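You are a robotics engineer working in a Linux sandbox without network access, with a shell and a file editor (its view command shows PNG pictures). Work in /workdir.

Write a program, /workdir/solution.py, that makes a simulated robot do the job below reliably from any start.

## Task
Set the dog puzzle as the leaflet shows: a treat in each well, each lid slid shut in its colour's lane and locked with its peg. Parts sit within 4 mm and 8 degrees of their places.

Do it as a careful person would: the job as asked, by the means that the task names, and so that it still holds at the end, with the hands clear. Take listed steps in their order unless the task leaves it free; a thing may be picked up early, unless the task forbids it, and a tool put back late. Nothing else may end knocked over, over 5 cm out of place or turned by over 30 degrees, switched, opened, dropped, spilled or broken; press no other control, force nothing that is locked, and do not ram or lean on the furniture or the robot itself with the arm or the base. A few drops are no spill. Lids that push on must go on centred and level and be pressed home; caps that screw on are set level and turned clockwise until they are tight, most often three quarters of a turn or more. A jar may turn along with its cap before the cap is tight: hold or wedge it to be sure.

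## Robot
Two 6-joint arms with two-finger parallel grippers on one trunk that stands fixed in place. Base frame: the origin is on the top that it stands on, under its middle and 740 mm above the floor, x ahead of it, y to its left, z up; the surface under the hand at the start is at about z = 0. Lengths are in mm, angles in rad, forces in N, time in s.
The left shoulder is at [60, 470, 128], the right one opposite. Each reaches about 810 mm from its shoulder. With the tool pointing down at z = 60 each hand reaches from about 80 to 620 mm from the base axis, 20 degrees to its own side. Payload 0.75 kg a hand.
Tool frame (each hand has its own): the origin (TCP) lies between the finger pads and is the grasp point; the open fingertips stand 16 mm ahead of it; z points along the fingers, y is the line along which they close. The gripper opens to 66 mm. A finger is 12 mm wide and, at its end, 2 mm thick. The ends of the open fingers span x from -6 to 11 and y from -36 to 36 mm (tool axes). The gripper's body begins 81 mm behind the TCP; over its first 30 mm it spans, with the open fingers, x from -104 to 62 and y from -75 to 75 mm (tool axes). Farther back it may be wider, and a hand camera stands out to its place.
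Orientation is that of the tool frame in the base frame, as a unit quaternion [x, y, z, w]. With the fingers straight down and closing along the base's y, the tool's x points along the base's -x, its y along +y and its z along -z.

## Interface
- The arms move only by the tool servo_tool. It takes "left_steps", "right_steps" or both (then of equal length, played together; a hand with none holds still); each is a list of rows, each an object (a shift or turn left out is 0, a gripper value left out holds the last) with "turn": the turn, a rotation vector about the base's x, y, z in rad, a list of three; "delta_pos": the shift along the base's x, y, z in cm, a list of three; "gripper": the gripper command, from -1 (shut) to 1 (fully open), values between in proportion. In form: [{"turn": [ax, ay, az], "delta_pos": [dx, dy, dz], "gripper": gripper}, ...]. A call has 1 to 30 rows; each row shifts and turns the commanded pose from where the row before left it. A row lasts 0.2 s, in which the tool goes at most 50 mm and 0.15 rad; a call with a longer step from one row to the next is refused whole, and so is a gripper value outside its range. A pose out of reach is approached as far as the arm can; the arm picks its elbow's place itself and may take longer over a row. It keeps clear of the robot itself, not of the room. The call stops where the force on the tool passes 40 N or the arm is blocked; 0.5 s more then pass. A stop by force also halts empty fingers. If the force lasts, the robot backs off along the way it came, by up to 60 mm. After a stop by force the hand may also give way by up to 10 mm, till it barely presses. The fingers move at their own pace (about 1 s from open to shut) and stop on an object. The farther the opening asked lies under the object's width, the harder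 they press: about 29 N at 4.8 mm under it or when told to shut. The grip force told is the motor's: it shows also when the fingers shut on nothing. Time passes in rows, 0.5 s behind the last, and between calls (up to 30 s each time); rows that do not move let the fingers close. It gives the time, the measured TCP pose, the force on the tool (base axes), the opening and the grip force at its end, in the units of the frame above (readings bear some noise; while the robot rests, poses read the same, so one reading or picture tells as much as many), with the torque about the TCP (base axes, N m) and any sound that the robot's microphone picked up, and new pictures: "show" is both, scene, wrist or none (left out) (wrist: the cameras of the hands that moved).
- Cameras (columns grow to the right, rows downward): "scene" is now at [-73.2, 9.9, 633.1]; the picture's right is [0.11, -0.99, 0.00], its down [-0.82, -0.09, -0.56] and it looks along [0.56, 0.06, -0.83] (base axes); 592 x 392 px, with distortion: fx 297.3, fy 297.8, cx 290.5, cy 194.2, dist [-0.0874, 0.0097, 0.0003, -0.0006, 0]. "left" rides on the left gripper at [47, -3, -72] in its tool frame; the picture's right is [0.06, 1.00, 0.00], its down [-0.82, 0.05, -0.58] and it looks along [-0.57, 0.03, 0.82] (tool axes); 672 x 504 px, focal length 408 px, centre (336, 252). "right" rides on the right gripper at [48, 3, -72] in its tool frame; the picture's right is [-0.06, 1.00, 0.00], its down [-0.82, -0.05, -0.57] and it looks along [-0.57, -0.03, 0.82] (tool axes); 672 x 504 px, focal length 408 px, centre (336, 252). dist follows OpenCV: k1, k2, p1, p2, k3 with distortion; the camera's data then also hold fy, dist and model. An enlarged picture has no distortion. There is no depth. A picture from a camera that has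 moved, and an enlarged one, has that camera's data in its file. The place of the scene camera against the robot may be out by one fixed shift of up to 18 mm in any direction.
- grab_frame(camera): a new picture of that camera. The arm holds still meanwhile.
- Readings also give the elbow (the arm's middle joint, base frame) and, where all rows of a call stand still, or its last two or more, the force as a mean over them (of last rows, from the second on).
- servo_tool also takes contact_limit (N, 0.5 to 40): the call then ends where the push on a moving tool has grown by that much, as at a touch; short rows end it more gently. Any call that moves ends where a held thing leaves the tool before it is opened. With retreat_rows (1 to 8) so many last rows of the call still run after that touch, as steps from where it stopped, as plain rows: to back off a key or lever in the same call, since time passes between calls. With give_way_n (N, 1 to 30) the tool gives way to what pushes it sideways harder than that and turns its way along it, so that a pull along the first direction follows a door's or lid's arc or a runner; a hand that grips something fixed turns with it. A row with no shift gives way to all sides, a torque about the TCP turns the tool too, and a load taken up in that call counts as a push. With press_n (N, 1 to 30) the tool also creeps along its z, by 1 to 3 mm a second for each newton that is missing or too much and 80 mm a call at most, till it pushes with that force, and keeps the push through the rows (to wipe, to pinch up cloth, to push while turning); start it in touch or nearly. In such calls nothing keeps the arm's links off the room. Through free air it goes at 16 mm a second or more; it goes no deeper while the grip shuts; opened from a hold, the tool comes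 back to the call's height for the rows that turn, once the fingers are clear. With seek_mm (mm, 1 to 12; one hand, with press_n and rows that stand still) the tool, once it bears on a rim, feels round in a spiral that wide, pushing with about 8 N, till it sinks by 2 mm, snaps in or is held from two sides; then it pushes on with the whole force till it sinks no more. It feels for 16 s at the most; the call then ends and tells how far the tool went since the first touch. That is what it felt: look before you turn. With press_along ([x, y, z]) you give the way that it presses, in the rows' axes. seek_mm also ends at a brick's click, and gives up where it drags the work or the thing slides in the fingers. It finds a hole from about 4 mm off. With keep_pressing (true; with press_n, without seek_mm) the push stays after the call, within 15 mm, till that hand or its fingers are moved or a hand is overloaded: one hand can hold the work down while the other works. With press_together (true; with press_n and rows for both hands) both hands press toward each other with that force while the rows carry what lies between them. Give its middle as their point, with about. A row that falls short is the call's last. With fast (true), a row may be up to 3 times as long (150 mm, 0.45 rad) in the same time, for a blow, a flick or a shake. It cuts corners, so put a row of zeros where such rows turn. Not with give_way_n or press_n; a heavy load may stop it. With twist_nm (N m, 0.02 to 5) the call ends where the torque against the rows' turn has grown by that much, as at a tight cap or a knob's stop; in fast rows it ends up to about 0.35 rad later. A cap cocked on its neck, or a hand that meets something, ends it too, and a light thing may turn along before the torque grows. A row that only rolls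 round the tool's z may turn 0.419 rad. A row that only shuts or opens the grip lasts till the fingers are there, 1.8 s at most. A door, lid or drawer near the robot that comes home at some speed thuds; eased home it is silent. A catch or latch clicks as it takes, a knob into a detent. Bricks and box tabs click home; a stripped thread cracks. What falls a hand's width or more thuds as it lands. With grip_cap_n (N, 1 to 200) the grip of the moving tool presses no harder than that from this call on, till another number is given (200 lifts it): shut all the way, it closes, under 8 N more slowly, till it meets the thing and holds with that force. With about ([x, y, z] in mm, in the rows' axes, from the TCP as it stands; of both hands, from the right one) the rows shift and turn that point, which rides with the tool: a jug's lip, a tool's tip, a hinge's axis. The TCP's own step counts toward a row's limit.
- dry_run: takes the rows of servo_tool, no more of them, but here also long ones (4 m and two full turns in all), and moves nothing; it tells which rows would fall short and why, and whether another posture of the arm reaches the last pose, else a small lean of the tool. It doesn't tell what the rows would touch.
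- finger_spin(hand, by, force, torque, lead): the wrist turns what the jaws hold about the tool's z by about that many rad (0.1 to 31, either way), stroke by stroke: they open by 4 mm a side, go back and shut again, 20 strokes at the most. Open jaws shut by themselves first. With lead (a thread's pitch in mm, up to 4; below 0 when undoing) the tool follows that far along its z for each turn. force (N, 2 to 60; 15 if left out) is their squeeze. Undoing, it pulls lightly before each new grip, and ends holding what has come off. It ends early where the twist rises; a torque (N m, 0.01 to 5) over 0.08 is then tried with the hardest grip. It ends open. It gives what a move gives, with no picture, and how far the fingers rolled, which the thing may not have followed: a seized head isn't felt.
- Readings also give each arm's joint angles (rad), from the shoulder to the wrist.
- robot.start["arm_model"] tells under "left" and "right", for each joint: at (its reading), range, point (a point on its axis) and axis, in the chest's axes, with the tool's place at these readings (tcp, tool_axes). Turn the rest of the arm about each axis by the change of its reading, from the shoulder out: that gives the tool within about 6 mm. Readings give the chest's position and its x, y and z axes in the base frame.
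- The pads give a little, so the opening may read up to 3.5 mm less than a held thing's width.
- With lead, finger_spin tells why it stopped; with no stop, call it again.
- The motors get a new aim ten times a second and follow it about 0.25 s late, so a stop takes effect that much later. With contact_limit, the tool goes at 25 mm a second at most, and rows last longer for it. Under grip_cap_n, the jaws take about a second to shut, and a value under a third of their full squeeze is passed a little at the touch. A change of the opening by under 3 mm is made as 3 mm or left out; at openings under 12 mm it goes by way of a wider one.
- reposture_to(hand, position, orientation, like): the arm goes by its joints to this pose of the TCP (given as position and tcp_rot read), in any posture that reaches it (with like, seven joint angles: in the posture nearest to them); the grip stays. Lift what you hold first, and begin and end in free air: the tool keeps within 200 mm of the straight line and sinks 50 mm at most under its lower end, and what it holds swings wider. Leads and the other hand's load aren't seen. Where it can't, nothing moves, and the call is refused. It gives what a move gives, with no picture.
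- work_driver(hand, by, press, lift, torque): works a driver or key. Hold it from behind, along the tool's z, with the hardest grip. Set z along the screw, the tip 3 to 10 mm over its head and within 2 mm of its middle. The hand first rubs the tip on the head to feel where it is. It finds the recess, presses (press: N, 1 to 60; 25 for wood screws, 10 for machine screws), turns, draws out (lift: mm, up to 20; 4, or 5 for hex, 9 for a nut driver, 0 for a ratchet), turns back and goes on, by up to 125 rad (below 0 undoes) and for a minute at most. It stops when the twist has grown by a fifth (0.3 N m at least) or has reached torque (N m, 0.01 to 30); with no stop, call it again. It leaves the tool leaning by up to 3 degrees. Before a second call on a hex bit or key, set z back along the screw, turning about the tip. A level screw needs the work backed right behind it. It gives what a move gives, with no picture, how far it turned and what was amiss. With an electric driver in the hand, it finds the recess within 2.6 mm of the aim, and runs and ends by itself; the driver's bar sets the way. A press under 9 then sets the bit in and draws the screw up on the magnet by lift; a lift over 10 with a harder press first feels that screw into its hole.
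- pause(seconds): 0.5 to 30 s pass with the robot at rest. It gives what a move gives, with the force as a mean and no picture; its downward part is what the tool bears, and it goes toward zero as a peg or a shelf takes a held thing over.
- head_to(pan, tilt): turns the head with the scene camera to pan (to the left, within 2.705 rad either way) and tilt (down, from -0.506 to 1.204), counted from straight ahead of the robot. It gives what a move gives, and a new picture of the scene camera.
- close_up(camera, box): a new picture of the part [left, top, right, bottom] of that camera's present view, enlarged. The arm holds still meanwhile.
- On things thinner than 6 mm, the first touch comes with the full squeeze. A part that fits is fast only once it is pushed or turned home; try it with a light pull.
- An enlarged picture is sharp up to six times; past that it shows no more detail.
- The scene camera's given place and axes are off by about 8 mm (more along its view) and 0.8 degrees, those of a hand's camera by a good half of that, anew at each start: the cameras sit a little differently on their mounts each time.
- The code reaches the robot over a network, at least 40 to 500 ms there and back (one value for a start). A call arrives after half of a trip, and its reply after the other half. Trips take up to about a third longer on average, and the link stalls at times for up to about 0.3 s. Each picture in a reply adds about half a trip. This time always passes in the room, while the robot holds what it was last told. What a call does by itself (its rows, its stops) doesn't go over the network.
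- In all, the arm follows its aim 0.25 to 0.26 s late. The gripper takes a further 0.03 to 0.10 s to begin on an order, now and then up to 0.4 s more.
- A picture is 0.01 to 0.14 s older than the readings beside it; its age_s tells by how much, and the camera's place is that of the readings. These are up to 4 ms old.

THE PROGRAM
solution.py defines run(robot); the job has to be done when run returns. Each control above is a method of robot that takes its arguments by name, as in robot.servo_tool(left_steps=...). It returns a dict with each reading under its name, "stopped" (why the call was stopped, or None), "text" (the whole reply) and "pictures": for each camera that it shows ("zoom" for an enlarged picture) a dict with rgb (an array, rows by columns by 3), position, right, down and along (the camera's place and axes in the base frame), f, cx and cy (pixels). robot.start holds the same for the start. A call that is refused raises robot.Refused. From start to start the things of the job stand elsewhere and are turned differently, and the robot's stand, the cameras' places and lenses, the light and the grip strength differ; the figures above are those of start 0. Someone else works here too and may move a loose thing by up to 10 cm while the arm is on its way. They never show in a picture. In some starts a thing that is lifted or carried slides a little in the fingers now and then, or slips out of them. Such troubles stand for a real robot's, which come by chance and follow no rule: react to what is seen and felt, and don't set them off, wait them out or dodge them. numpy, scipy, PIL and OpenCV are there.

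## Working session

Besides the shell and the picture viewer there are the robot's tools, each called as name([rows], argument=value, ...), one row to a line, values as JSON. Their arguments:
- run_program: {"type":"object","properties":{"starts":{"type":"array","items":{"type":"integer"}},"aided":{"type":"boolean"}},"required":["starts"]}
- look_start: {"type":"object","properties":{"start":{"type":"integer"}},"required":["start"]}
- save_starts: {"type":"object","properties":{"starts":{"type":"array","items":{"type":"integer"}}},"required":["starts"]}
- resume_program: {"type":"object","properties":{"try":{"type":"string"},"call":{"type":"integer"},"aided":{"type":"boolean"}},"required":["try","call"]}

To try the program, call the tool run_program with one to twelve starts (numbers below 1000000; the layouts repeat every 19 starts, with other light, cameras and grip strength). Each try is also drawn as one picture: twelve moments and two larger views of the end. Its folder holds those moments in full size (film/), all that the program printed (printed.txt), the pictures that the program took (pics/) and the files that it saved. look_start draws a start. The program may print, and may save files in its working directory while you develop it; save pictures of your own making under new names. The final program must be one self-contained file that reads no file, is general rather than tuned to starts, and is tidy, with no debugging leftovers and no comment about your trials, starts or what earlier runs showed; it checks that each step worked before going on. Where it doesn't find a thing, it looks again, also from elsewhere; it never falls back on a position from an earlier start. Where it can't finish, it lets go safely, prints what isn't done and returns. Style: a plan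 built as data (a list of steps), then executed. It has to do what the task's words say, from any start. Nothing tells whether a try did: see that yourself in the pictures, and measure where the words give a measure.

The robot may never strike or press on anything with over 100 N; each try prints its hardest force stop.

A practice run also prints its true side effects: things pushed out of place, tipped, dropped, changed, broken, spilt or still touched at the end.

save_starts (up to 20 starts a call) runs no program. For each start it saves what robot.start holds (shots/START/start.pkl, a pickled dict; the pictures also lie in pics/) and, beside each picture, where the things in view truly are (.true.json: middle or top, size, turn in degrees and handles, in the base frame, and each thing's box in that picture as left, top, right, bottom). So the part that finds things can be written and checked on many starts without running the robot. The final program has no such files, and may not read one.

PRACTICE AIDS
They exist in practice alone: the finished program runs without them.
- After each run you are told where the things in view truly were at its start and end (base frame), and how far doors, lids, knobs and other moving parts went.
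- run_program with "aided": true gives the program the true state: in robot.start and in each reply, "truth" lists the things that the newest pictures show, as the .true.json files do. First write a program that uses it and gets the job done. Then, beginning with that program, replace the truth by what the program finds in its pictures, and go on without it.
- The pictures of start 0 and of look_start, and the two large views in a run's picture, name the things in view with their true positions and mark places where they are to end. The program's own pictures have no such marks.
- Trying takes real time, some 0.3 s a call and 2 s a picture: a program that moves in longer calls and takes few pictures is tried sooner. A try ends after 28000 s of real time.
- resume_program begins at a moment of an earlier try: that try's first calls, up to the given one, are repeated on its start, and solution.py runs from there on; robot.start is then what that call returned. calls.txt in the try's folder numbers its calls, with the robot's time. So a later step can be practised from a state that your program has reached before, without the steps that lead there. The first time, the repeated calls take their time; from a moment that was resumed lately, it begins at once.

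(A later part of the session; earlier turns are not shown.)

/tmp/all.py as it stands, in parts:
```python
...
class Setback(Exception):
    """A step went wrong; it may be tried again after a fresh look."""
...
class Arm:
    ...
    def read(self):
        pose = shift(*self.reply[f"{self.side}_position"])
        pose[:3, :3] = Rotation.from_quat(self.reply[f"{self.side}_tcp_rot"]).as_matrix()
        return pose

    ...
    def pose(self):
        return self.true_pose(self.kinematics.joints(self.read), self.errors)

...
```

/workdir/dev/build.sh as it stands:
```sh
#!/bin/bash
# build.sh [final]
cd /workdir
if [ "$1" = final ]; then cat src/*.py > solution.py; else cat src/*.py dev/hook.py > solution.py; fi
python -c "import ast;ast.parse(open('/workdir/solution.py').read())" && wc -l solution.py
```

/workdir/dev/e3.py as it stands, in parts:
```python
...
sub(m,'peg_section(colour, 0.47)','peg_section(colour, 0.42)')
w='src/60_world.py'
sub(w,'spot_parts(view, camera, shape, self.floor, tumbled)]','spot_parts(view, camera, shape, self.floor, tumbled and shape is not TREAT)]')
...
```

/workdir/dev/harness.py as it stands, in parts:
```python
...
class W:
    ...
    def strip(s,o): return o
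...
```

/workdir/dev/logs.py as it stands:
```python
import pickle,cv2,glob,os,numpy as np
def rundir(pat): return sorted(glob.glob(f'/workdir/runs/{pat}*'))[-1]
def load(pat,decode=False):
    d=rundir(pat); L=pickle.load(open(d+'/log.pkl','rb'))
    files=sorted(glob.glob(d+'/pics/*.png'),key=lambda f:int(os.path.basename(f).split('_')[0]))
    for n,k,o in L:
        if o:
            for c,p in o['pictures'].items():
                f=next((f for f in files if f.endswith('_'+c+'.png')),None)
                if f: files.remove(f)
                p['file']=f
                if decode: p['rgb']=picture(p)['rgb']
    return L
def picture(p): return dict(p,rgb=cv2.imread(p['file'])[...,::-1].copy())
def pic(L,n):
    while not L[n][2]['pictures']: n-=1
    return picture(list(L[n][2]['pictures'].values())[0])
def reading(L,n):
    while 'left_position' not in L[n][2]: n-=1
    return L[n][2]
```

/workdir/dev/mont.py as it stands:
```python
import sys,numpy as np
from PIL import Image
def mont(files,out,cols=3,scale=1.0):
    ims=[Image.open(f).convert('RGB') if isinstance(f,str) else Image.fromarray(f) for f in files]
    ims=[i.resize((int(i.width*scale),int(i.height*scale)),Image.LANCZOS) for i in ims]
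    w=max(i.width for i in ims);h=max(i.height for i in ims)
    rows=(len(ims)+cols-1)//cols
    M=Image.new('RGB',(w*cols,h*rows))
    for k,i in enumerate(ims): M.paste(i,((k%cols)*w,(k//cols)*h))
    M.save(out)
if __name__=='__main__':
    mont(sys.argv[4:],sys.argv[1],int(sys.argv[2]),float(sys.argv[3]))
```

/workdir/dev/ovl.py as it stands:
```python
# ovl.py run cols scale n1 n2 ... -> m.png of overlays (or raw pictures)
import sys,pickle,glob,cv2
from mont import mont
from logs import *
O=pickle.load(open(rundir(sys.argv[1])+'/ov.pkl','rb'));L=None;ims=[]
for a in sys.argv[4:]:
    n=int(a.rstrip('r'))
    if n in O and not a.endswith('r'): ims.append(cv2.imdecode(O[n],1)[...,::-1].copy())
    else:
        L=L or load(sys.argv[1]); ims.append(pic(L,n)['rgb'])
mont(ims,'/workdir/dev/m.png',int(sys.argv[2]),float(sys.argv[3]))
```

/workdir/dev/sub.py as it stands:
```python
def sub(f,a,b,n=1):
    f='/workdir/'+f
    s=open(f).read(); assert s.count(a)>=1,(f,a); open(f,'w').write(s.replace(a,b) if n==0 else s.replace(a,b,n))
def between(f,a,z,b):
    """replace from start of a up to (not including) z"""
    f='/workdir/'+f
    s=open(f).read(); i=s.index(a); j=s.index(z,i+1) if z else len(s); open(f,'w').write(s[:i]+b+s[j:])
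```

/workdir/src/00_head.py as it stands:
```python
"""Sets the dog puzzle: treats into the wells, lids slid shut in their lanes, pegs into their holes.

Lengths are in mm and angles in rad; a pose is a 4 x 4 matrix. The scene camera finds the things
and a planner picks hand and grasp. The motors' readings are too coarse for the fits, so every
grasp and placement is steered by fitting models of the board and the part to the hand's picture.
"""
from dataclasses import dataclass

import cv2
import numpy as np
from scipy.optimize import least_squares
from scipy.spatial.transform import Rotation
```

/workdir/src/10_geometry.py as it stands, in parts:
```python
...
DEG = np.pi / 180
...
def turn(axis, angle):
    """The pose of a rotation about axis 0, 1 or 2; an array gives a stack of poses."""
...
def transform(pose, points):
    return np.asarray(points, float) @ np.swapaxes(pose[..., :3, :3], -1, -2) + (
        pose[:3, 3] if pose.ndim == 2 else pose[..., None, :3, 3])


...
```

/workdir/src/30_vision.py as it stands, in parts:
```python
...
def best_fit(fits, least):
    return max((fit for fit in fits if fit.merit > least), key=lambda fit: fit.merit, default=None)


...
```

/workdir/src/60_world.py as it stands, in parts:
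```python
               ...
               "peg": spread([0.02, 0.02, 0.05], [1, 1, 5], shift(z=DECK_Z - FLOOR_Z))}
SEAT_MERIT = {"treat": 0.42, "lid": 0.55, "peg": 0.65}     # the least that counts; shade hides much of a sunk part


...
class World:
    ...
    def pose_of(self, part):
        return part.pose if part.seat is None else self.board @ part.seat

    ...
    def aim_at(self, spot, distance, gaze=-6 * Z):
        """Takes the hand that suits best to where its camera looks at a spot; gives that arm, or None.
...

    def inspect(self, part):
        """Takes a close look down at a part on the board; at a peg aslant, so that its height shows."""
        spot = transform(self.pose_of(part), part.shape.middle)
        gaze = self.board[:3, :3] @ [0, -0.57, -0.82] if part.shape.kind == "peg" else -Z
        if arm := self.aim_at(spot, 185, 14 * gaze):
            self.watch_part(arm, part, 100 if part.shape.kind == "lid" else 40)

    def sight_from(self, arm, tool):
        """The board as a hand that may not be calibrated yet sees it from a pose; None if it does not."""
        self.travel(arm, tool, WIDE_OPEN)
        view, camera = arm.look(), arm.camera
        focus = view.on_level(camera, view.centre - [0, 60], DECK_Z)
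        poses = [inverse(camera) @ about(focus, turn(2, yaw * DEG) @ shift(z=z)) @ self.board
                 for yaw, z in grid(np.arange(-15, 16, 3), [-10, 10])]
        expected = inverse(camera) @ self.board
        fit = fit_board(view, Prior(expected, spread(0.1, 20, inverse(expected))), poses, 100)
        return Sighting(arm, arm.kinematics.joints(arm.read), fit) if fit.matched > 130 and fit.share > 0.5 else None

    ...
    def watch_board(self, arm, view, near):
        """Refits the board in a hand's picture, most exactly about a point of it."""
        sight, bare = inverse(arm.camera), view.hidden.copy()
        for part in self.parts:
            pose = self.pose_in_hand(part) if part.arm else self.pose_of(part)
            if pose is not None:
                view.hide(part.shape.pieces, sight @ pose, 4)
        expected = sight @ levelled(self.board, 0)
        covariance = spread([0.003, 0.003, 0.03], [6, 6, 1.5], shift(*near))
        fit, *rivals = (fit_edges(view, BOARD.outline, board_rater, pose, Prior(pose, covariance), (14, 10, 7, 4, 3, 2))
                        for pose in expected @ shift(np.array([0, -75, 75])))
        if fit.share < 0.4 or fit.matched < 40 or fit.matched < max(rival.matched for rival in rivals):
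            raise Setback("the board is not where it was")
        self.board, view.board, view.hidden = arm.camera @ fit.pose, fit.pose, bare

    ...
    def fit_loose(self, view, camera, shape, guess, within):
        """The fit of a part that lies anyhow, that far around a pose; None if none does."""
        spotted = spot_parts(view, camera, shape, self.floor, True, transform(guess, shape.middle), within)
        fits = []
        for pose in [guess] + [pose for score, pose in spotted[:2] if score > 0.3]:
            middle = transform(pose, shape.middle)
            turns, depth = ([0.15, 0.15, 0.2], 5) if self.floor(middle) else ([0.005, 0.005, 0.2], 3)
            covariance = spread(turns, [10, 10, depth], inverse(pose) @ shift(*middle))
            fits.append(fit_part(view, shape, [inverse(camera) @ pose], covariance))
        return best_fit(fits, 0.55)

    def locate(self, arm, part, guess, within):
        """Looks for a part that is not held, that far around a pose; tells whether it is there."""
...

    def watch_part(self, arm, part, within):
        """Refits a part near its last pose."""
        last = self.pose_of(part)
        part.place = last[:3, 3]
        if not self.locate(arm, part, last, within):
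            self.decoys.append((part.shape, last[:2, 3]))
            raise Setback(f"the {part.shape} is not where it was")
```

```bash
cd /workdir; cat src/70_job.py
```

```text
# ---------------------------------------------------------------- the job

GRIP_FORCE = {"treat": 5.0, "lid": 200.0, "peg": 200.0}
TRIES = 14
DIRECT_COST = 6.0           # above this, standing a part aside and taking it anew is considered


@dataclass(eq=False)
class Step:
    """One line of the plan: a part is to end at a place in a lane, given in the board's frame."""
    text: str
    action: str
    shape: Shape
    lane: int
    y: float
    z: float
    release_z: float = DECK_Z       # where the fingers let it go
    aim_z: float = DECK_Z + 4.5     # where it is brought exactly over its place
    aim: float = 0.8                # and how exactly
    leeway_x: float = 3.0           # how far off it may end across the lane
    leeway_y: tuple = (-3.5, 3.5)   # and along it
    leeway_z: float = 4.0
    leeway_tilt: float = 6 * DEG

    @property
    def place(self):
        return shift(LANE_X[self.lane], self.y, self.z)

    def met_by(self, shape, seat):
        if shape is not self.shape or seat is None:
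            return False
        x, y, z = seat[:3, 3] - self.place[:3, 3]
        spin = wrap(heading(seat) * shape.symmetry) / shape.symmetry
        return (abs(x) < self.leeway_x and self.leeway_y[0] < y < self.leeway_y[1] and -8 < z < self.leeway_z
                and tilt(seat) < self.leeway_tilt and abs(spin) < 7.6 * DEG)


def make_plan():
    """The leaflet's order: all treats, then all lids, then all pegs."""
    plan = [Step(f"put a treat into the {name} lane's well", "set_part", TREAT, lane, WELL_Y, FLOOR_Z,
                 release_z=DECK_Z - 7, aim_z=DECK_Z - 7, aim=1.0, leeway_x=8.0, leeway_y=(-8.0, 8.0),
                 leeway_z=10.0, leeway_tilt=25 * DEG)
            for lane, name in COLOUR_NAMES.items()]
    for lane, name in COLOUR_NAMES.items():
        plan += [Step(f"lay the {name} lid into its lane", "set_part", LIDS[lane], lane, LID_LAID_Y, DECK_Z,
                      aim_z=RAIL_Z + 4, leeway_y=(-25.0, 75.0)),
                 Step(f"slide the {name} lid shut", "slide_lid", LIDS[lane], lane, LID_SHUT_Y, DECK_Z)]
    return plan + [Step(f"lock the {name} lid with its peg", "set_part", PEGS[lane], lane, HOLE_Y, FLOOR_Z,
                        release_z=FLOOR_Z + 1) for lane, name in COLOUR_NAMES.items()]


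def nearest_equal(shape, pose):
    """Of the motions that leave a part looking the same, the one nearest to a pose."""
    spins = turn(2, np.linspace(0, 2 * np.pi, 720 if shape.symmetry == YAWS else shape.symmetry, endpoint=False))
    spins = np.concatenate([end @ spins for end in shape.ends])
    return spins[np.einsum("nij,ij->n", spins[:, :3, :3], pose[:3, :3]).argmax()]


class Job(World):
    """Carries out the steps of a plan."""

    def __init__(self, robot, plan):
        super().__init__(robot)
        self.plan = plan

    def prepare(self):
        self.park()
        for arm in self.arms:
            for yaw in (0.5, -0.5, 1.0):
                if arm.find_fingers():
                    break
                self.travel(arm, arm.home @ turn(2, yaw))
        for _ in range(4):
            try:
                self.calibrate_arms()
                return self.find_parts(tumbled=False)
            except Setback as setback:
                print(f"Starting the measurements again: {setback}.")
                for arm in self.arms:
                    arm.errors = np.zeros(18)
                self.head_error = np.eye(4)
        raise Setback("the arms could not be measured against the board")

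    def done(self, step):
        return any(step.met_by(part.shape, part.seat) for part in self.parts)

    def ready(self, step):
        """Whether a step is open and the steps before it in its lane are done."""
        earlier = self.plan[:self.plan.index(step)]
        return not self.done(step) and all(self.done(other) for other in earlier if other.lane == step.lane)

    def settle(self, part):
        """Counts a part that was just seen as set if it is where a step wants it; tells whether it is."""
        seat = inverse(self.board) @ self.pose_of(part)
        if part.shape.kind == "lid":
            flat = shift(LANE_X[part.shape.colour], seat[1, 3], DECK_Z)
            under_lips = 0 < seat[1, 3] < WALL_Y and norm((seat - flat)[:3, 3]) < 8 and tilt(seat) < 20 * DEG
            seat = flat if under_lips else seat
        if any(step.met_by(part.shape, seat) for step in self.plan):
            part.pose, part.seat = None, seat
        return part.seat is not None

    def execute(self):
        """Always takes the first step that is ready, and ends with a look at all that was set."""
        tries, reviewed = dict.fromkeys(self.plan, 0), False
        while True:
            step = next((step for step in self.plan if self.ready(step) and tries[step] < TRIES), None)
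            if step:
                tries[step] += 1
                self.attempt(step.text, getattr(self, step.action), step)
            elif reviewed:
                return
            reviewed = not step
            if not step or (tries[step] % 5 == 0 and not self.done(step)):
                self.review()

    def attempt(self, text, action, *arguments):
        try:
            action(*arguments)
        except Setback as setback:
            print(f"While trying to {text}: {setback}.")
            for arm in self.arms:
                arm.mishaps.append(arm.goal)
            self.recover()

    def recover(self):
        """Lifts the hands clear and looks over the table afresh; notes a lost load and lets go of one that is caught."""
        for failed in range(3):
            try:
                if load := self.load():
                    load.arm.grip(0)
                    if load.arm.opening < load.shape.width - 7:
                        load.arm, load.place = None, load.arm.pose[:3, 3]
                    elif failed and self.pose_in_hand(load)[2, 3] < LIP_Z:
                        self.let_go(load, self.pose_in_hand(load))
                for arm in self.arms:
                    below = transform(arm.pose, PAD)[2] - (45 if load and load.arm is arm else 5)
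                    arm.rise(CLEAR_Z - below)
                self.find_board()
                if not self.load():
                    self.find_parts(tumbled=True)
                return
            except Setback as setback:
                print(f"While looking again: {setback}.")

    def review(self):
        """Checks that the lids and pegs that were set are still in their places."""
        self.empty_hands()
        for part in sorted(self.parts, key=lambda part: (part.shape.kind, part.shape.colour)):
            if part.seat is not None and part.shape is not TREAT and not self.load():
                self.attempt(f"check the {part.shape}", self.check, part)

    def check(self, part):
        self.inspect(part)
        return self.settle(part)

    def empty_hands(self):
        for _ in range(3):
            if part := self.load():
                self.attempt(f"put the {part.shape} down", self.stand_aside, part)

    # choosing

    def allowed(self, arm, tool, lift, margin):
        """Near its own body, the robot has the last word on what it can reach, with a margin toward that body."""
        toward = min((body * [1, 1, 0] - tool[:3, 3] * [1, 1, 0] for body in (np.zeros(3), arm.kinematics.shoulder)), key=norm)
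        if norm(toward) > 230:
            return True
        self.park(but=arm)
        beyond = shift(*margin * (unit(toward) - 2.5 * Z)) @ tool
        return arm.reaches(self.route(arm, shift(z=lift) @ tool) + [arm.joints_for(beyond)])

    def release_pose(self, step):
        return self.board @ shift(LANE_X[step.lane], step.y, step.release_z)

    def care_cost(self, arm, tools):
        """Setting a part into the board takes an upright hand, a good view of the board and one of the part's side."""
        end_on = np.exp(-(np.arccos(-(tools[..., :3, :3] @ unit(PAD - arm.eye[:3, 3]))[..., 2]) / (17 * DEG)) ** 2)
        return 6 * lean_of(tools) ** 2 + 1.5 * end_on + blindness(arm, shift(z=15) @ tools, self.board)

    def seat_costs(self, step, solids):
        """By arm, the cost of setting a step's part with each hold."""
        shape, pose = step.shape, self.release_pose(step)
        return {arm: by_heading(hold_costs(arm, shape, pose, solids, 6)
                                + self.care_cost(arm, pose @ holds(GRIP_HEIGHT[shape.kind])))[::YAWS // shape.symmetry].min(0)
                for arm in self.arms}

    def stages(self, part, step, giver):
        """Bare places that suit both the giving arm and the one that is to set the part."""
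        solids = self.solids(but=part)
        seats = self.seat_costs(step, solids)
        taker = min(self.arms, key=lambda arm: seats[arm].min())
        spots = grid(np.arange(100, 521, 30), np.arange(-420, 421, 30), [0.0])
        gaps = np.min([(spots @ faces[:, :3].T - faces[:, 3])[:, :16:2].max(1) for faces in solids], 0)
        if self.dish is not None:
            gaps = np.minimum(gaps, norm(spots[:, :2] - self.dish) - 95)
        costs = sum((norm(spots[:, :2] - arm.kinematics.shoulder[:2]) - 400) ** 2 / 100 for arm in (giver, taker))
        costs += 0.3 * norm(spots - self.release_pose(step)[:3, 3]) - 4 * np.minimum(gaps, 75)
        room = norm(part.shape.corners[:, :2]).max() + 12
        chosen = []
        for spot in spots[gaps > room][np.argsort(costs[gaps > room])]:
            if len(chosen) < 10 and all(norm(spot - other) > 45 for other in chosen):
                chosen.append(spot)
        stages = []
        for spot in chosen:
            tables = {arm: by_heading(hold_costs(arm, part.shape, shift(*spot), solids, 14)) for arm in self.arms}
            onward = np.min([(tables[arm] + seats[arm])[:, on_flats(part.shape)].min(1) for arm in self.arms], 0)
            stages.append(Stage(shift(*spot), tables, onward + 2))
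        return stages

    def plan_pick(self, part, step):
        """The best way to take a loose part to its seat or to a place where it can be taken anew."""
        solids, shape, upright = self.solids(but=part), part.shape, tilt(part.pose) < 45 * DEG
        options, picks, leeway = holds(GRIP_HEIGHT[shape.kind]), [], 2.0 * min(part.troubles, 2)
        for arm in self.arms:
            for end in shape.ends[:1 if upright else 2]:
                costs = hold_costs(arm, shape, part.pose @ end, solids, 14, leeway)
                costs[~on_flats(shape) & upright] = np.inf
                picks.append((costs + 0.8 * (norm(arm.lack(arm.home)) < 45), arm, end))

        def grasps(onward):
            totals = [(costs + onward[arm], arm, end) for costs, arm, end in picks]
            best = [Grasp(costs.flat[index], arm, end, options.reshape(-1, 4, 4)[index])
                    for costs, arm, end in totals for index in np.argsort(costs, axis=None)[:12]]
            return sorted((grasp for grasp in best if np.isfinite(grasp.cost)), key=lambda grasp: grasp.cost)

        onward = self.seat_costs(step, solids)
        if not any(grasp.cost < DIRECT_COST + 1 for grasp in grasps(onward)):
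            for stage in self.stages(part, step, min(picks, key=lambda pick: pick[0].min())[1]):
                onward = {arm: np.minimum(onward[arm], (stage.holds[arm] + stage.onward[:, None, None]).min(0))
                          for arm in self.arms}
        for grasp in grasps(onward):
            if self.allowed(grasp.arm, part.pose @ grasp.end @ grasp.hold, lift_over(part.pose), 6 - leeway * 1.5):
                part.pose = part.pose @ grasp.end
                return grasp.arm, grasp.hold
        part.troubles += 1
        raise Setback(f"no hand can take the {shape} where it lies")

    def choose_part(self, step):
        """The part for a step; of the treats, the handiest loose one."""
        parts = [part for part in self.parts if part.shape is step.shape and part.seat is None]
        if not parts:
            raise Setback(f"no {step.shape} is left")
        part = min(parts, key=lambda part: 300 * part.troubles + (
            2000 * part.searches if part.pose is None else norm(part.pose[:3, 3] - self.board[:3, 3])))
        if part.pose is None:
            self.search(part)
        return part

    # handling

    def set_part(self, step):
        part = self.load()
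        if part and part.shape is not step.shape:
            return self.stand_aside(part)
        if not part:
            part = self.choose_part(step)
            if self.floor(transform(part.pose, part.shape.middle)) > 0 and self.check(part):
                return
            self.pick(part, step)
        goals = self.release_pose(step) @ turn(2, np.arange(step.shape.symmetry) * 2 * np.pi / step.shape.symmetry)
        costs = self.costs_as_held(part, goals) + self.care_cost(part.arm, goals @ part.hold)
        if costs.min() < DIRECT_COST or costs.min() < self.best_stage(part, step)[0]:
            self.insert(part, step, inverse(self.board) @ goals[costs.argmin()])
        else:
            self.stand_aside(part)

    def costs_as_held(self, part, goals):
        return work_cost(part.arm, goals @ part.hold, lift_over(goals[0]), part.arm.opening + 7, self.solids(but=part), 2.0)

    def best_stage(self, part, step):
        """The cost and pose of the best place to stand the held part on its way to a step's seat."""
        options = [(np.inf, None)]
        for stage in self.stages(part, step, part.arm):
            poses = stage.pose @ turn(2, np.arange(YAWS) * 2 * np.pi / YAWS)
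            options += zip(self.costs_as_held(part, poses) + np.minimum(stage.onward, 99), poses)
        return min(options, key=first)

    def watch_loose(self, arm, part, within):
        """Refits a part that is about to be taken; one that turns out to be set must not be pulled out."""
        self.watch_part(arm, part, within)
        if self.settle(part):
            raise Setback(f"the {part.shape} is in the board already")

    def pick(self, part, step):
        arm, hold = self.plan_pick(part, step)
        for _ in range(4):
            hover, middle = shift(z=lift_over(part.pose)) @ part.pose @ hold, transform(part.pose, part.shape.middle)
            ahead = transform(inverse(hover @ arm.eye), middle)
            looker = self.aim_at(middle, 200) if ahead[1] < -0.5 * ahead[2] else None
            if not looker:
                self.travel(arm, hover, WIDE_OPEN)
            self.watch_loose(looker or arm, part, 45 if part.shape is TREAT else 130)
            hoverer, (arm, hold) = arm, self.plan_pick(part, step)
            change = difference(shift(z=lift_over(part.pose)) @ part.pose @ hold, hover)
            if looker or (arm is hoverer and norm(change[:3]) < 25 * DEG and norm(change[3:]) < 30):
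                break
        width, grasp = grip_width(part.shape, hold), part.pose @ hold
        above = transform(part.pose, part.shape.corners)[:, 2].max() + 14 - transform(grasp, PAD)[2]
        self.travel(arm, shift(z=lift_over(part.pose)) @ grasp, WIDE_OPEN)
        arm.glide(shift(z=above) @ grasp, within=(3.0, 5.0), opening=width + 14)
        before = part.pose
        self.watch_loose(arm, part, 25)
        change = inverse(before) @ part.pose
        if norm(transform(change, part.shape.middle) - part.shape.middle) > 16:
            raise Setback(f"the {part.shape} has moved")
        part.pose = part.pose @ nearest_equal(part.shape, inverse(change))
        grasp = part.pose @ hold
        arm.glide(shift(z=above - 4) @ grasp, within=(2.0, 6.0))
        arm.glide(grasp, stride=10.0, within=(1.0, 2.0))
        if arm.lack(grasp)[2] < -4.5:
            raise Setback(f"the fingers do not get down round the {part.shape}")
        arm.grip(0, GRIP_FORCE[part.shape.kind])
        if not part.shape.width - 6 < arm.opening < width + 3:
            arm.grip(width + 14)
            raise Setback(f"the fingers did not close on the {part.shape}")
        hold = inverse(part.pose) @ arm.pose
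        part.hold = hold @ shift(y=transform(inverse(hold), GRIP_HEIGHT[part.shape.kind] * Z)[1])
        lift, part.arm, part.pose = lift_over(part.pose), arm, None
        arm.rise(lift)
        self.watch_load(part, arm.look())

    def let_go(self, part, pose):
        arm = part.arm
        part.arm, part.pose = None, pose
        arm.grip(arm.opening + 7)
        arm.rise(25)
        arm.rise(25, WIDE_OPEN)

    def insert(self, part, step, seat):
        """Lowers the held part into the board, looking at both on the way, and lets it go there."""
        arm, high = part.arm, step.release_z + lift_over(seat)

        def tool_at(height):
            return self.board @ shift(z=height - step.release_z) @ seat @ part.hold

        def lower(height, **options):
            return arm.glide(tool_at(height), inverse(part.hold)[:3, 3], **options)

        def watch():
            view = arm.look()
            self.watch_load(part, view)
            self.watch_board(arm, view, seat[:3, 3])
            if np.isinf(self.costs_as_held(part, self.board @ seat[None])[0]):
                raise Setback(f"the {part.shape} cannot be set the way it is held now")

        self.travel(arm, tool_at(high))
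        watch()
        lower(high - 5, within=(6.0, 12.0))
        entered = max(step.aim_z - 14.5, step.release_z)
        for _ in range(3):
            lower(LIP_Z + 6, within=(1.5, 3.0))
            watch()
            lower(step.aim_z, stride=8.0, within=(step.aim, 2.0))
            if lower(entered, stride=4.0, within=(np.inf, 1.5)) < 4.5:
                break
            arm.rise(LIP_Z + 16 - self.pose_in_hand(part)[2, 3])
        else:
            raise Setback(f"the {part.shape} does not go in")
        if entered > step.release_z:
            left = (self.pose_in_hand(part) - self.board @ seat)[2, 3]
            arm.glide(shift(z=-left) @ arm.pose, stride=8.0, within=(np.inf, 1.5))
        self.let_go(part, self.board @ shift(z=step.z - step.release_z) @ seat)
        self.watch_part(arm, part, 30)
        if not self.settle(part):
            raise Setback(f"the {part.shape} does not sit right")

    def stand_aside(self, part):
        """Stands the held part on the table, where a hand can take it in a way that suits its seat."""
        steps = [step for step in self.plan if step.shape is part.shape]
        arm, (cost, pose) = part.arm, self.best_stage(part, min(steps, key=self.done))
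        if np.isinf(cost):
            pose = self.pose_in_hand(part)
            self.lay_down(part, shift(z=-transform(pose, part.shape.corners)[:, 2].min()) @ pose)
            raise Setback(f"there is no room to stand the {part.shape} up")
        self.travel(arm, shift(z=lift_over(pose)) @ pose @ part.hold)
        self.watch_load(part, arm.look())
        arm.glide(shift(z=10) @ pose @ part.hold, inverse(part.hold)[:3, 3], within=(4.0, 4.0))
        self.lay_down(part, pose)

    def lay_down(self, part, pose):
        """Lowers the held part until it rests, at a pose on the table or before, and leaves it there."""
        arm = part.arm
        arm.glide(shift(z=-2) @ pose @ part.hold, inverse(part.hold)[:3, 3], stride=6.0, within=(np.inf, 2.0))
        self.let_go(part, pose)
        arm.rise(CLEAR_Z + 5 - transform(arm.pose, PAD)[2])

    def slide_lid(self, step):
        """Pushes the lid home by its knob, between open fingers, so that it stays flat in its lane."""
        self.empty_hands()
        lid = next(part for part in self.parts if part.shape is step.shape)
        opening, options = 2 * KNOB_RADIUS + 14, []
        cages = holds(22.0)[np.abs(holds(22.0)[..., 1, 1]) > 0.85]
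        pushes = cages @ shift(y=np.sign(cages[:, 1, 1]) * 7)

        def in_lane(y):
            return self.board @ shift(LANE_X[step.lane], y, DECK_Z)

        for arm in self.arms:
            costs = sum(work_cost(arm, in_lane(y) @ pushes, 30, opening, self.solids(but=lid))
                        for y in (lid.seat[1, 3] - 7, LID_SHUT_Y + 3))
            turning = np.abs(arm.joints_for(in_lane(step.y) @ cages) - arm.joints_for(arm.pose)).max(-1)
            costs += 0.5 * turning + 8 * (1 - np.abs(cages[:, 1, 1]))
            costs += 2 * blindness(arm, shift(z=40) @ in_lane(step.y) @ cages, self.board)
            options.append((costs.min(), arm, costs.argmin()))
        cost, arm, index = min(options, key=first)
        if np.isinf(cost) or self.load():
            raise Setback("no hand can get behind its knob")
        self.travel(arm, shift(z=35) @ in_lane(lid.seat[1, 3]) @ cages[index], WIDE_OPEN)
        self.watch_part(arm, lid, 30)
        if not self.settle(lid):
            raise Setback("it does not lie in its lane")
        if self.done(step):
            return
        start = in_lane(lid.seat[1, 3]) @ cages[index]
        arm.glide(shift(z=20) @ start, within=(3.0, 5.0), opening=opening)
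        if arm.glide(start, stride=10.0, within=(2.0, 2.5)) > 6:
            raise Setback("the fingers do not get down round its knob")
        along = self.board[:3, 1]
        arm.glide(in_lane(LID_SHUT_Y - 8) @ pushes[index], way=along, stride=12.0, within=(2.0, 3.0))
        arm.glide(in_lane(LID_SHUT_Y + 1.5) @ pushes[index], way=along, stride=4.0, within=(np.inf, 2.0))
        lid.seat = shift(LANE_X[step.lane], transform(inverse(self.board), (arm.pose @ inverse(pushes[index]))[:3, 3])[1], DECK_Z)
        arm.grip(opening + 8)
        arm.rise(25)
        arm.rise(20, WIDE_OPEN)
        self.watch_part(arm, lid, 100)
        self.settle(lid)

    def finish(self):
        """Leaves the hands empty and clear."""
        self.empty_hands()
        self.park()


def run(robot):
    job = Job(robot, make_plan())
    for phase in ((job.prepare, job.execute), (job.finish,)):
        try:
            for action in phase:
                action()
        except (Setback, robot.Refused) as trouble:
            print(f"Giving up: {trouble}.")
    left = [step.text for step in job.plan if not job.done(step)]
    print("Not done: " + "; ".join(left) + "." if left else "The puzzle is set.")
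```

```bash
cd /workdir; ls runs; cat dev/rep.py; cat dev/show.sh; cat dev/sub.py; grep -h "  board " runs/01[45]_*/dbg.txt | awk '{split($4,a,"/"); if (a[2]>0) printf "%.2f %d %d\n", a[1]/a[2], a[1], a[2]}' | sort -n | head -20; grep -h "  board " runs/01[45]_*/dbg.txt | awk '{split($4,a,"/"); if (a[2]>0) printf "%d %d\n", a[1], a[2]}' | sort -n | head -20
```

```text
002_start0
003_start0
004_start0
005_start3
005_start6
006_start3
006_start6
007_start3
007_start6
008_start6
009_start12
010_start12
011_start12
012_start0
012_start13
013_start1
013_start2
013_start4
013_start5
014_start11
014_start5
014_start7
015_start27
015_start28
015_start29
015_start33
015_start34
# rep.py RUNPREFIX... : anomalies per run
import sys,glob,re,pickle,numpy as np
for d in sorted(sum((glob.glob(f'/workdir/runs/{p}*') for p in sys.argv[1:]),[])):
    D=open(d+'/dbg.txt').read().split('\n'); L=pickle.load(open(d+'/log.pkl','rb')); out=[]; step=''; tre=[]; grips=[]
    for n,(name,k,o) in enumerate(L):
        for l in o.get('text','').split('\n'):
            if l.startswith('heard') or 'out of reach' in l or 'stopped' in l: out.append((n,l[:110]))
    looks=0
    for i,l in enumerate(D):
        if not l.strip() or not l.split()[0].isdigit(): continue
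        n=int(l.split()[0])
        if 'STEP' in l: step=l.split('STEP')[1].strip()
        if l.endswith('insert'): looks=0
        if ' load ' in l:
            looks+=1; sh=[int(a)/max(1,int(b)) for a,b in re.findall(r'(\d+)/(\d+)',l)]
            if max(sh)<0.7: out.append((n,'weak '+step[:22]+re.sub(' +',' ',l[9:100])))
            if looks==3: out.append((n,'entry retry '+step))
        if 'SETBACK' in l or 'ROUTE' in l or 'hookerr' in l or 'CRASH' in l: out.append((n,l[10:130].strip()))
        if 'grip' in l or 'recover' in l: looks=-9
        if ' seat ' in l and 'true' in l and 'treat' in step:
            t=np.array(re.search(r'true\((.*?)\)',l)[1].split(),float); tre.append(round(float(np.hypot(min(abs(t[0]-x) for x in(-112.5,-37.5,37.5,112.5)),t[1]-48.1)),1))
        if l[9:].strip().startswith('board '):
            a,b=map(int,re.findall(r'(\d+)/(\d+)',l)[0])
            if a<0.6*b or a<60: out.append((n,'weak '+re.sub(' +',' ',l[9:70])))
    cal=[l for l in D if ' cal ' in l]
    F=max(np.linalg.norm(o[s+'_contact_force']) for _,_,o in L if 'left_contact_force' in o for s in('left','right'))
    print('==',d.split('/')[-1],'treats',tre,'cals',len(cal),re.search(r'chi \S+',cal[-1])[0],'maxF %.0f'%F)
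    for n,t in sorted(out): print('  ',n,t)
#!/bin/bash
# show.sh RUN [brief|mid|full] : condensed trace
d=$(ls -d /workdir/runs/$1* | tail -1)
case ${2:-brief} in
 brief) grep -E "STEP|SETBACK|CRASH|Error|seat|ROUTE|stand_aside|review|search|hookerr|File" $d/dbg.txt | sed -E 's/STEP (put a treat into the|lay the|slide the|lock the) ([a-z]+).*/\1 \2/; s/put a treat into the/TREAT/; s/lay the/LAY/; s/slide the/SLIDE/; s/lock the/PEG/; s/ +/ /g';;
 mid) grep -vE "found|fit_board|leaflet|glide| dry | cal [1-7] " $d/dbg.txt | sed -E 's/ +/ /g';;
 full) sed -E 's/ +/ /g' $d/dbg.txt;;
esac
def sub(f,a,b,n=1):
    f='/workdir/'+f
    s=open(f).read(); assert s.count(a)>=1,(f,a); open(f,'w').write(s.replace(a,b) if n==0 else s.replace(a,b,n))
def between(f,a,z,b):
    """replace from start of a up to (not including) z"""
    f='/workdir/'+f
    s=open(f).read(); i=s.index(a); j=s.index(z,i+1) if z else len(s); open(f,'w').write(s[:i]+b+s[j:])
0.56 150 269
0.58 157 273
0.61 159 260
0.61 54 89
0.62 183 293
0.64 162 254
0.64 221 345
0.64 45 70
0.65 161 249
0.67 149 222
0.67 154 229
0.67 180 270
0.67 91 135
0.68 219 322
0.69 116 167
0.69 186 268
0.69 231 336
0.70 126 180
0.70 127 181
0.70 35 50
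35 50
44 63
45 47
45 70
48 49
49 66
52 55
54 89
55 60
55 63
55 71
55 72
55 75
56 76
57 66
58 63
58 74
60 64
62 71
63 73
```

```bash
cd /workdir/dev; python rep.py 014 015; grep -h "  part " ../runs/01[45]_*/dbg.txt | grep -v seat | awk '{print $4,$5,$6,$7,$8,$9,$10,$11,$12,$13,$14}' | python -c "
import sys,re
R=[]
for l in sys.stdin:
    f=[(int(a),int(b)) for a,b in re.findall(r'(\d+)/(\d+)',l)]
    if f: R.append((max(a/(b+5) for a,b in f),l.strip()))
R.sort()
for m,l in R[:14]: print('%.2f'%m,l)
print(len(R))
"
```

```text
== 014_start11 treats [1.3, 0.9, 0.4, 0.2] cals 8 chi 30.0 maxF 21
   203 weak  board 55/75 40/135 2/19 (362.5 -52.5 0.5) h-88.7 t0.0 err(
   416 weak  board 56/76 43/131 11/25 (362.0 -53.2 0.3) h-88.5 t0.0 err
   568 SETBACK set_part the green lid is not where it was
== 014_start5 treats [1.7, 0.5, 1.2, 0.5] cals 8 chi 17.6 maxF 19
   395 weak  board 45/70 39/84 0/0 (244.9 -11.4 0.2) h-90.3 t0.0 err(0.
   406 weak  board 55/63 37/187 0/9 (245.6 -11.5 0.0) h-90.2 t0.0 err(1
   578 weak  board 157/273 108/230 130/280 (247.0 -11.7 1.0) h-90.6 t0.
== 014_start7 treats [1.2, 1.4, 1.0, 1.0, 1.0] cals 8 chi 13.2 maxF 19
   264 SETBACK insert the dog treat does not sit right
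   331 SETBACK set_part the blue lid is not where it was
   475 weak  board 58/74 4/19 44/129 (360.1 103.0 -0.3) h176.2 t0.0 err
   553 weak  board 57/66 32/137 10/26 (360.5 104.3 0.2) h176.2 t0.0 err
   719 SETBACK set_part the yellow lid is not where it was
   762 weak  board 150/269 100/228 106/283 (359.1 99.6 4.1) h176.1 t0.2
   795 SETBACK set_part the green lid is not where it was
== 015_start27 treats [2.0, 1.0, 1.3, 2.0] cals 8 chi 22.4 maxF 17
   335 weak  board 48/49 15/27 43/86 (354.4 -83.8 -1.1) h14.4 t0.1 err(
   340 SETBACK watch_board the board is not where it was
   340 weak  board 35/50 20/43 32/98 (354.4 -83.8 -1.1) h14.4 t0.1 err(
   380 weak  board 44/63 6/24 36/151 (353.8 -83.8 0.3) h14.1 t0.0 err(6
   416 weak  board 52/55 0/0 26/134 (354.9 -84.2 -0.5) h14.2 t0.0 err(7
== 015_start28 treats [0.3, 2.8, 0.8, 0.6] cals 8 chi 14.3 maxF 20
   121 SETBACK set_part the dog treat is not where it was
   199 weak  board 45/47 36/95 6/12 (356.2 -123.9 -1.2) h-178.4 t0.0 er
   203 weak  board 58/63 45/98 9/20 (356.2 -123.3 -0.7) h-178.5 t0.0 er
   469 weak  board 55/71 35/98 2/9 (356.1 -123.9 -0.4) h-178.5 t0.0 err
== 015_start29 treats [0.9, 0.7, 0.4, 1.1] cals 8 chi 25.7 maxF 18
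   409 weak  board 49/66 33/120 5/18 (305.3 -32.2 0.2) h-89.5 t0.0 err(
   429 weak  board 55/60 32/201 5/15 (305.4 -32.2 -0.1) h-89.6 t0.0 err
== 015_start33 treats [1.1, 1.1, 0.8, 1.3] cals 8 chi 30.3 maxF 19
   459 weak  board 55/72 39/109 0/10 (321.9 -33.4 -0.1) h-94.4 t0.1 err
== 015_start34 treats [1.2, 2.8, 1.7, 1.1] cals 8 chi 17.3 maxF 20
   170 weak  board 54/89 4/21 43/127 (404.9 5.0 0.2) h84.4 t0.0 err(-4.
   485 entry retry lock the blue lid with its peg
0.00 0/155 None
0.26 0/12 23/82 None
0.26 0/12 18/63 None
0.26 0/13 18/63 None
0.28 0/0 23/77 None
0.29 0/13 42/141 None
0.32 0/11 40/120 None
0.34 0/0 26/72 None
0.35 0/0 29/78 None
0.35 0/0 31/83 None
0.39 0/0 27/64 None
0.41 0/11 32/73 None
0.42 0/12 53/120 None
0.43 0/11 62/139 None
264
```

```bash
cd /workdir/runs; for d in 015*; do echo "== $d"; cat $d/printed.txt | cut -c1-200; done; cd ../dev; ./show.sh 015_start27 mid | tail -42 | cut -c1-170
```

```text
== 015_start27
While trying to lay the green lid into its lane: the board is not where it was.
While trying to check the green lid: the green lid is not where it was.
The puzzle is set.
== 015_start28
While trying to put a treat into the green lane's well: the dog treat is not where it was.
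The puzzle is set.
== 015_start29
The puzzle is set.
== 015_start33
The puzzle is set.
== 015_start34
The puzzle is set.
 596 943 grip 22.8 -> 22.7 0.1
 599 946 board 66/83 0/0 38/199 (353.9 -84.4 -0.6) h14.2 t0.0 err(6.9 -4.4 -0.6)-0.8
 599 946 part 90/99 seat (112.1 -1.0 9.7) h-0.3 t0.2 true(112.3 -2.1 10.0)
 599 946 review
 601 949 board 204/217 147/298 106/164 (354.4 -82.7 0.4) h14.1 t0.1 err(7.4 -2.7 0.4)-0.9
 601 949 part 26/31 seat (-112.5 50.8 30.2) h-0.1 t0.0 true(-111.7 50.6 30.0)
 603 951 board 222/233 132/241 131/219 (353.7 -83.6 0.6) h14.3 t0.0 err(6.7 -3.6 0.6)-0.7
 603 951 part 26/30 seat (-37.6 50.8 30.2) h-0.4 t0.0 true(-37.5 49.4 30.0)
 605 954 board 216/228 117/189 156/236 (353.7 -83.6 0.3) h14.2 t0.0 err(6.7 -3.6 0.3)-0.8
 605 954 part 35/60 49/59 seat (37.5 49.2 27.5) h0.1 t2.4 true(37.9 48.8 30.0)
 608 966 board 142/149 41/71 103/262 (353.0 -82.6 -0.5) h13.9 t0.1 err(6.0 -2.6 -0.5)-1.1
 608 966 part 0/0 26/72 None
 608 966 recover
 611 972 scene board (353.8 -83.2 0.0) h14.1 t0.0 err(6.8 -3.2 0.0)-0.9
 615 983 board 151/154 90/230 41/84 (353.7 -83.6 0.3) h14.0 t0.1 err(6.7 -3.6 0.3)-1.0
 615 983 part 72/85 seat (-112.7 -1.5 10.3) h0.3 t0.3 true(-113.1 -0.8 10.0)
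 617 985 board 165/185 106/203 82/147 (353.8 -83.2 0.3) h13.9 t0.0 err(6.8 -3.2 0.3)-1.1
 617 985 part 90/90 seat (-37.0 -1.1 9.8) h0.3 t0.4 true(-37.4 -0.3 10.0)
 619 987 board 147/168 75/128 112/183 (353.0 -82.7 -0.3) h13.6 t0.1 err(6.0 -2.7 -0.3)-1.4
 619 987 part 88/91 seat (37.1 -1.4 10.2) h1.1 t0.5 true(36.8 -1.6 10.0)
 622 997 board 123/153 39/77 83/293 (353.9 -83.7 -0.1) h14.2 t0.0 err(6.9 -3.7 -0.1)-0.8
 622 997 part 77/86 seat (112.7 -0.9 9.3) h-1.7 t0.2 true(112.3 -2.1 10.0)
 622 997 STEP lay the green lid into its lane
 625 1007 board 88/101 26/40 64/260 (353.4 -83.2 -0.8) h13.9 t0.0 err(6.4 -3.2 -0.8)-1.1
 625 1007 part 15/15 seat (112.3 49.6 30.2) h0.1 t0.1 true(111.4 48.8 30.0)
 625 1007 review
 628 1017 board 166/181 116/283 81/139 (354.3 -83.2 0.6) h14.2 t0.0 err(7.3 -3.2 0.6)-0.8
 628 1017 part 29/31 seat (-112.5 50.9 30.2) h-0.1 t0.0 true(-111.7 50.6 30.0)
 630 1019 board 200/211 125/217 123/195 (353.6 -83.2 0.5) h14.2 t0.0 err(6.6 -3.2 0.5)-0.8
 630 1019 part 35/36 seat (-37.4 50.6 30.2) h-0.7 t0.0 true(-37.5 49.4 30.0)
 632 1022 board 219/231 122/194 160/235 (353.3 -83.6 0.3) h14.3 t0.1 err(6.3 -3.6 0.3)-0.7
 632 1022 part 35/57 35/57 seat (37.5 48.9 30.2) h0.1 t0.0 true(37.9 48.8 30.0)
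 634 1029 board 90/107 24/43 63/235 (354.3 -83.7 -0.0) h14.2 t0.0 err(7.3 -3.7 -0.0)-0.8
 634 1029 part 40/50 seat (111.9 50.2 30.1) h0.6 t0.1 true(111.4 48.8 30.0)
 637 1040 board 149/151 92/224 39/81 (354.4 -83.4 0.6) h14.0 t0.0 err(7.4 -3.4 0.6)-1.0
 637 1040 part 81/87 seat (-112.1 -1.4 10.3) h0.4 t1.1 true(-113.1 -0.8 10.0)
 639 1043 board 137/155 95/169 68/129 (353.6 -82.4 -0.3) h14.0 t0.1 err(6.6 -2.4 -0.3)-1.0
 639 1043 part 87/87 seat (-37.1 -1.0 9.9) h0.3 t0.3 true(-37.4 -0.3 10.0)
 641 1045 board 174/181 95/149 115/202 (353.2 -82.3 0.0) h14.1 t0.0 err(6.2 -2.3 0.0)-0.9
 641 1045 part 95/101 seat (37.1 -1.4 10.2) h-0.6 t0.3 true(36.8 -1.6 10.0)
 643 1047 board 137/153 46/89 95/249 (353.4 -82.6 -0.2) h13.9 t0.1 err(6.4 -2.6 -0.2)-1.1
 643 1047 part 93/95 seat (112.0 -1.1 10.0) h0.4 t0.1 true(112.3 -2.1 10.0)
```

```bash
cd /workdir/dev; python ovl.py 015_start27 2 1.0 608 608r 625 634
```

```text
(no output)
```

View /workdir/dev/m.png

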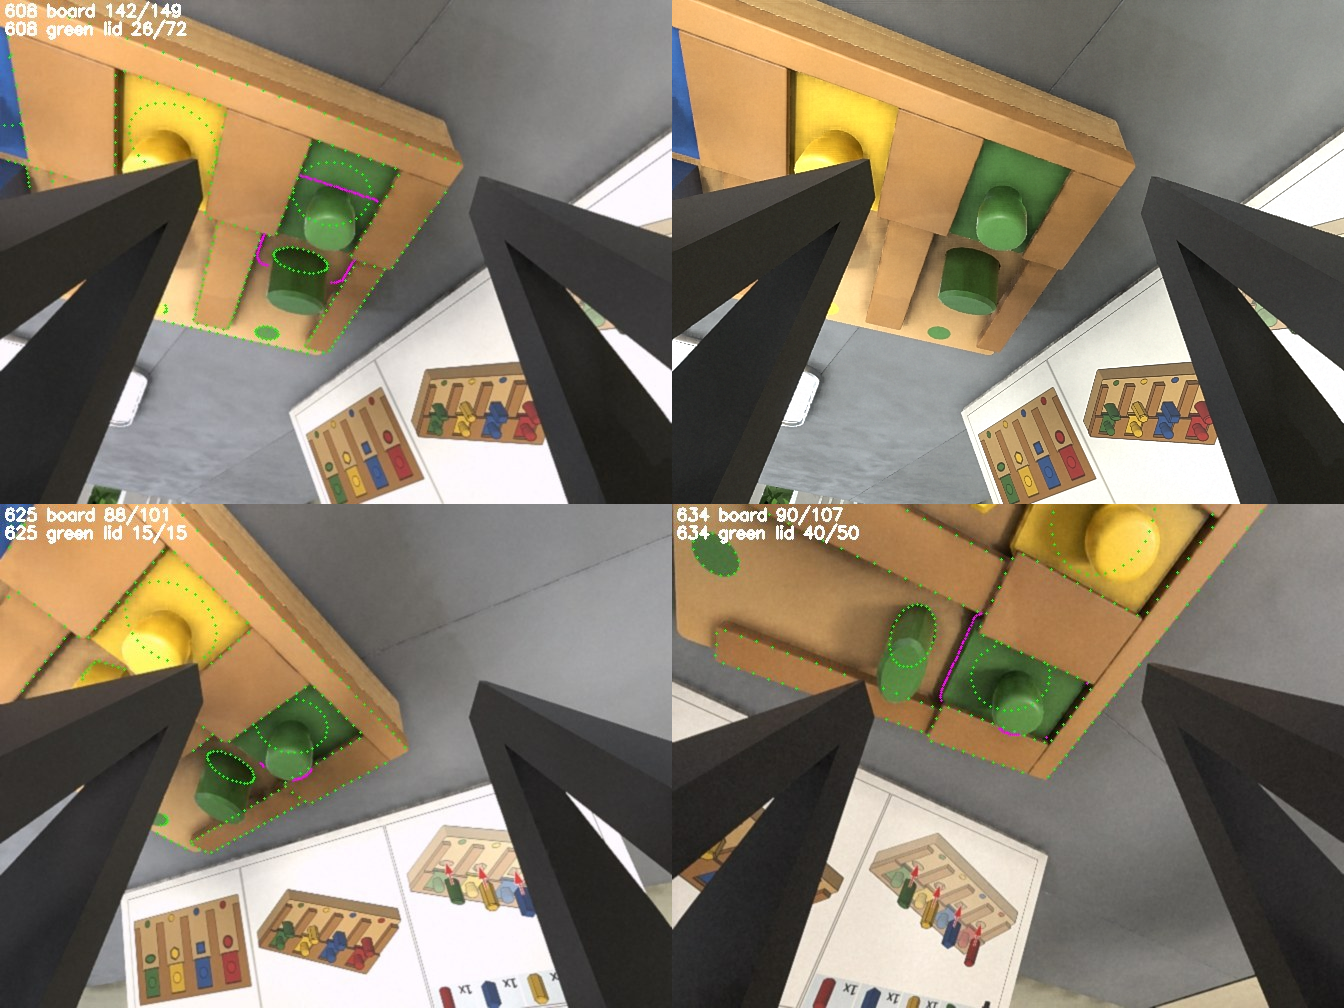

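```bash
cd /workdir/dev; cat > ed.py <<'EOF'
from sub import *
W='src/60_world.py'
sub(W,'''SEAT_MERIT = {"treat": 0.42, "lid": 0.55, "peg": 0.65}     # the least that counts; shade hides much of a sunk part
''','''# The least merit of a fit that counts; a treat is shaded in its well and mirrored in its dish.
SEAT_MERIT = {"treat": 0.42, "lid": 0.55, "peg": 0.65}
LOOSE_MERIT = {"treat": 0.5, "lid": 0.55, "peg": 0.55}
# How far a close look at the board slants toward the wells, first and second: a lid shows its front, a peg its height.
SLANTS = {"treat": (0, 15 * DEG), "lid": (12 * DEG, 35 * DEG), "peg": (-35 * DEG, 35 * DEG)}
''')
sub(W,'return best_fit(fits, 0.55)','return best_fit(fits, LOOSE_MERIT[shape.kind])')
sub(W,'if fit.share < 0.4 or fit.matched < 40 or fit.matched < max(rival.matched for rival in rivals):',
      'if fit.matched < max(0.4 * fit.expected + 8, *(rival.matched for rival in rivals)):')
between(W,'    def inspect(self, part):','    def sight_from','''    def inspect(self, part):
        """Takes a close look at a part on the board, and another from elsewhere if that does not show it."""
        last, kind = self.pose_of(part), part.shape.kind
        for slant in SLANTS[kind]:
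            gaze = -(self.board @ turn(0, slant))[:3, 2]
            arm = self.aim_at(transform(last, part.shape.middle), 185, 14 * gaze)
            if not arm or self.locate(arm, part, last, 100 if kind == "lid" else 40):
                break
            arm.mishaps.append(arm.goal)
        self.expect(part, last)

''')
between(W,'    def watch_part(self, arm, part, within):',None,'''    def expect(self, part, last):
        """Gives up the step if a look did not find the part near its last pose."""
        part.place = last[:3, 3]
        if self.pose_of(part) is None:
            self.decoys.append((part.shape, last[:2, 3]))
            raise Setback(f"the {part.shape} is not where it was")

    def watch_part(self, arm, part, within):
        """Refits a part near its last pose."""
        last = self.pose_of(part)
        self.locate(arm, part, last, within)
        self.expect(part, last)


''')
EOF
python ed.py; python - <<'EOF'
import numpy as np
exec(open('/workdir/src/00_head.py').read()+open('/workdir/src/10_geometry.py').read())
print(-(turn(0,12*DEG))[:3,2], -(turn(0,-35*DEG))[:3,2])
EOF
./build.sh
```

```text
[-0.          0.20791169 -0.9781476 ] [-0.         -0.57357644 -0.81915204]
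2016 solution.py
```

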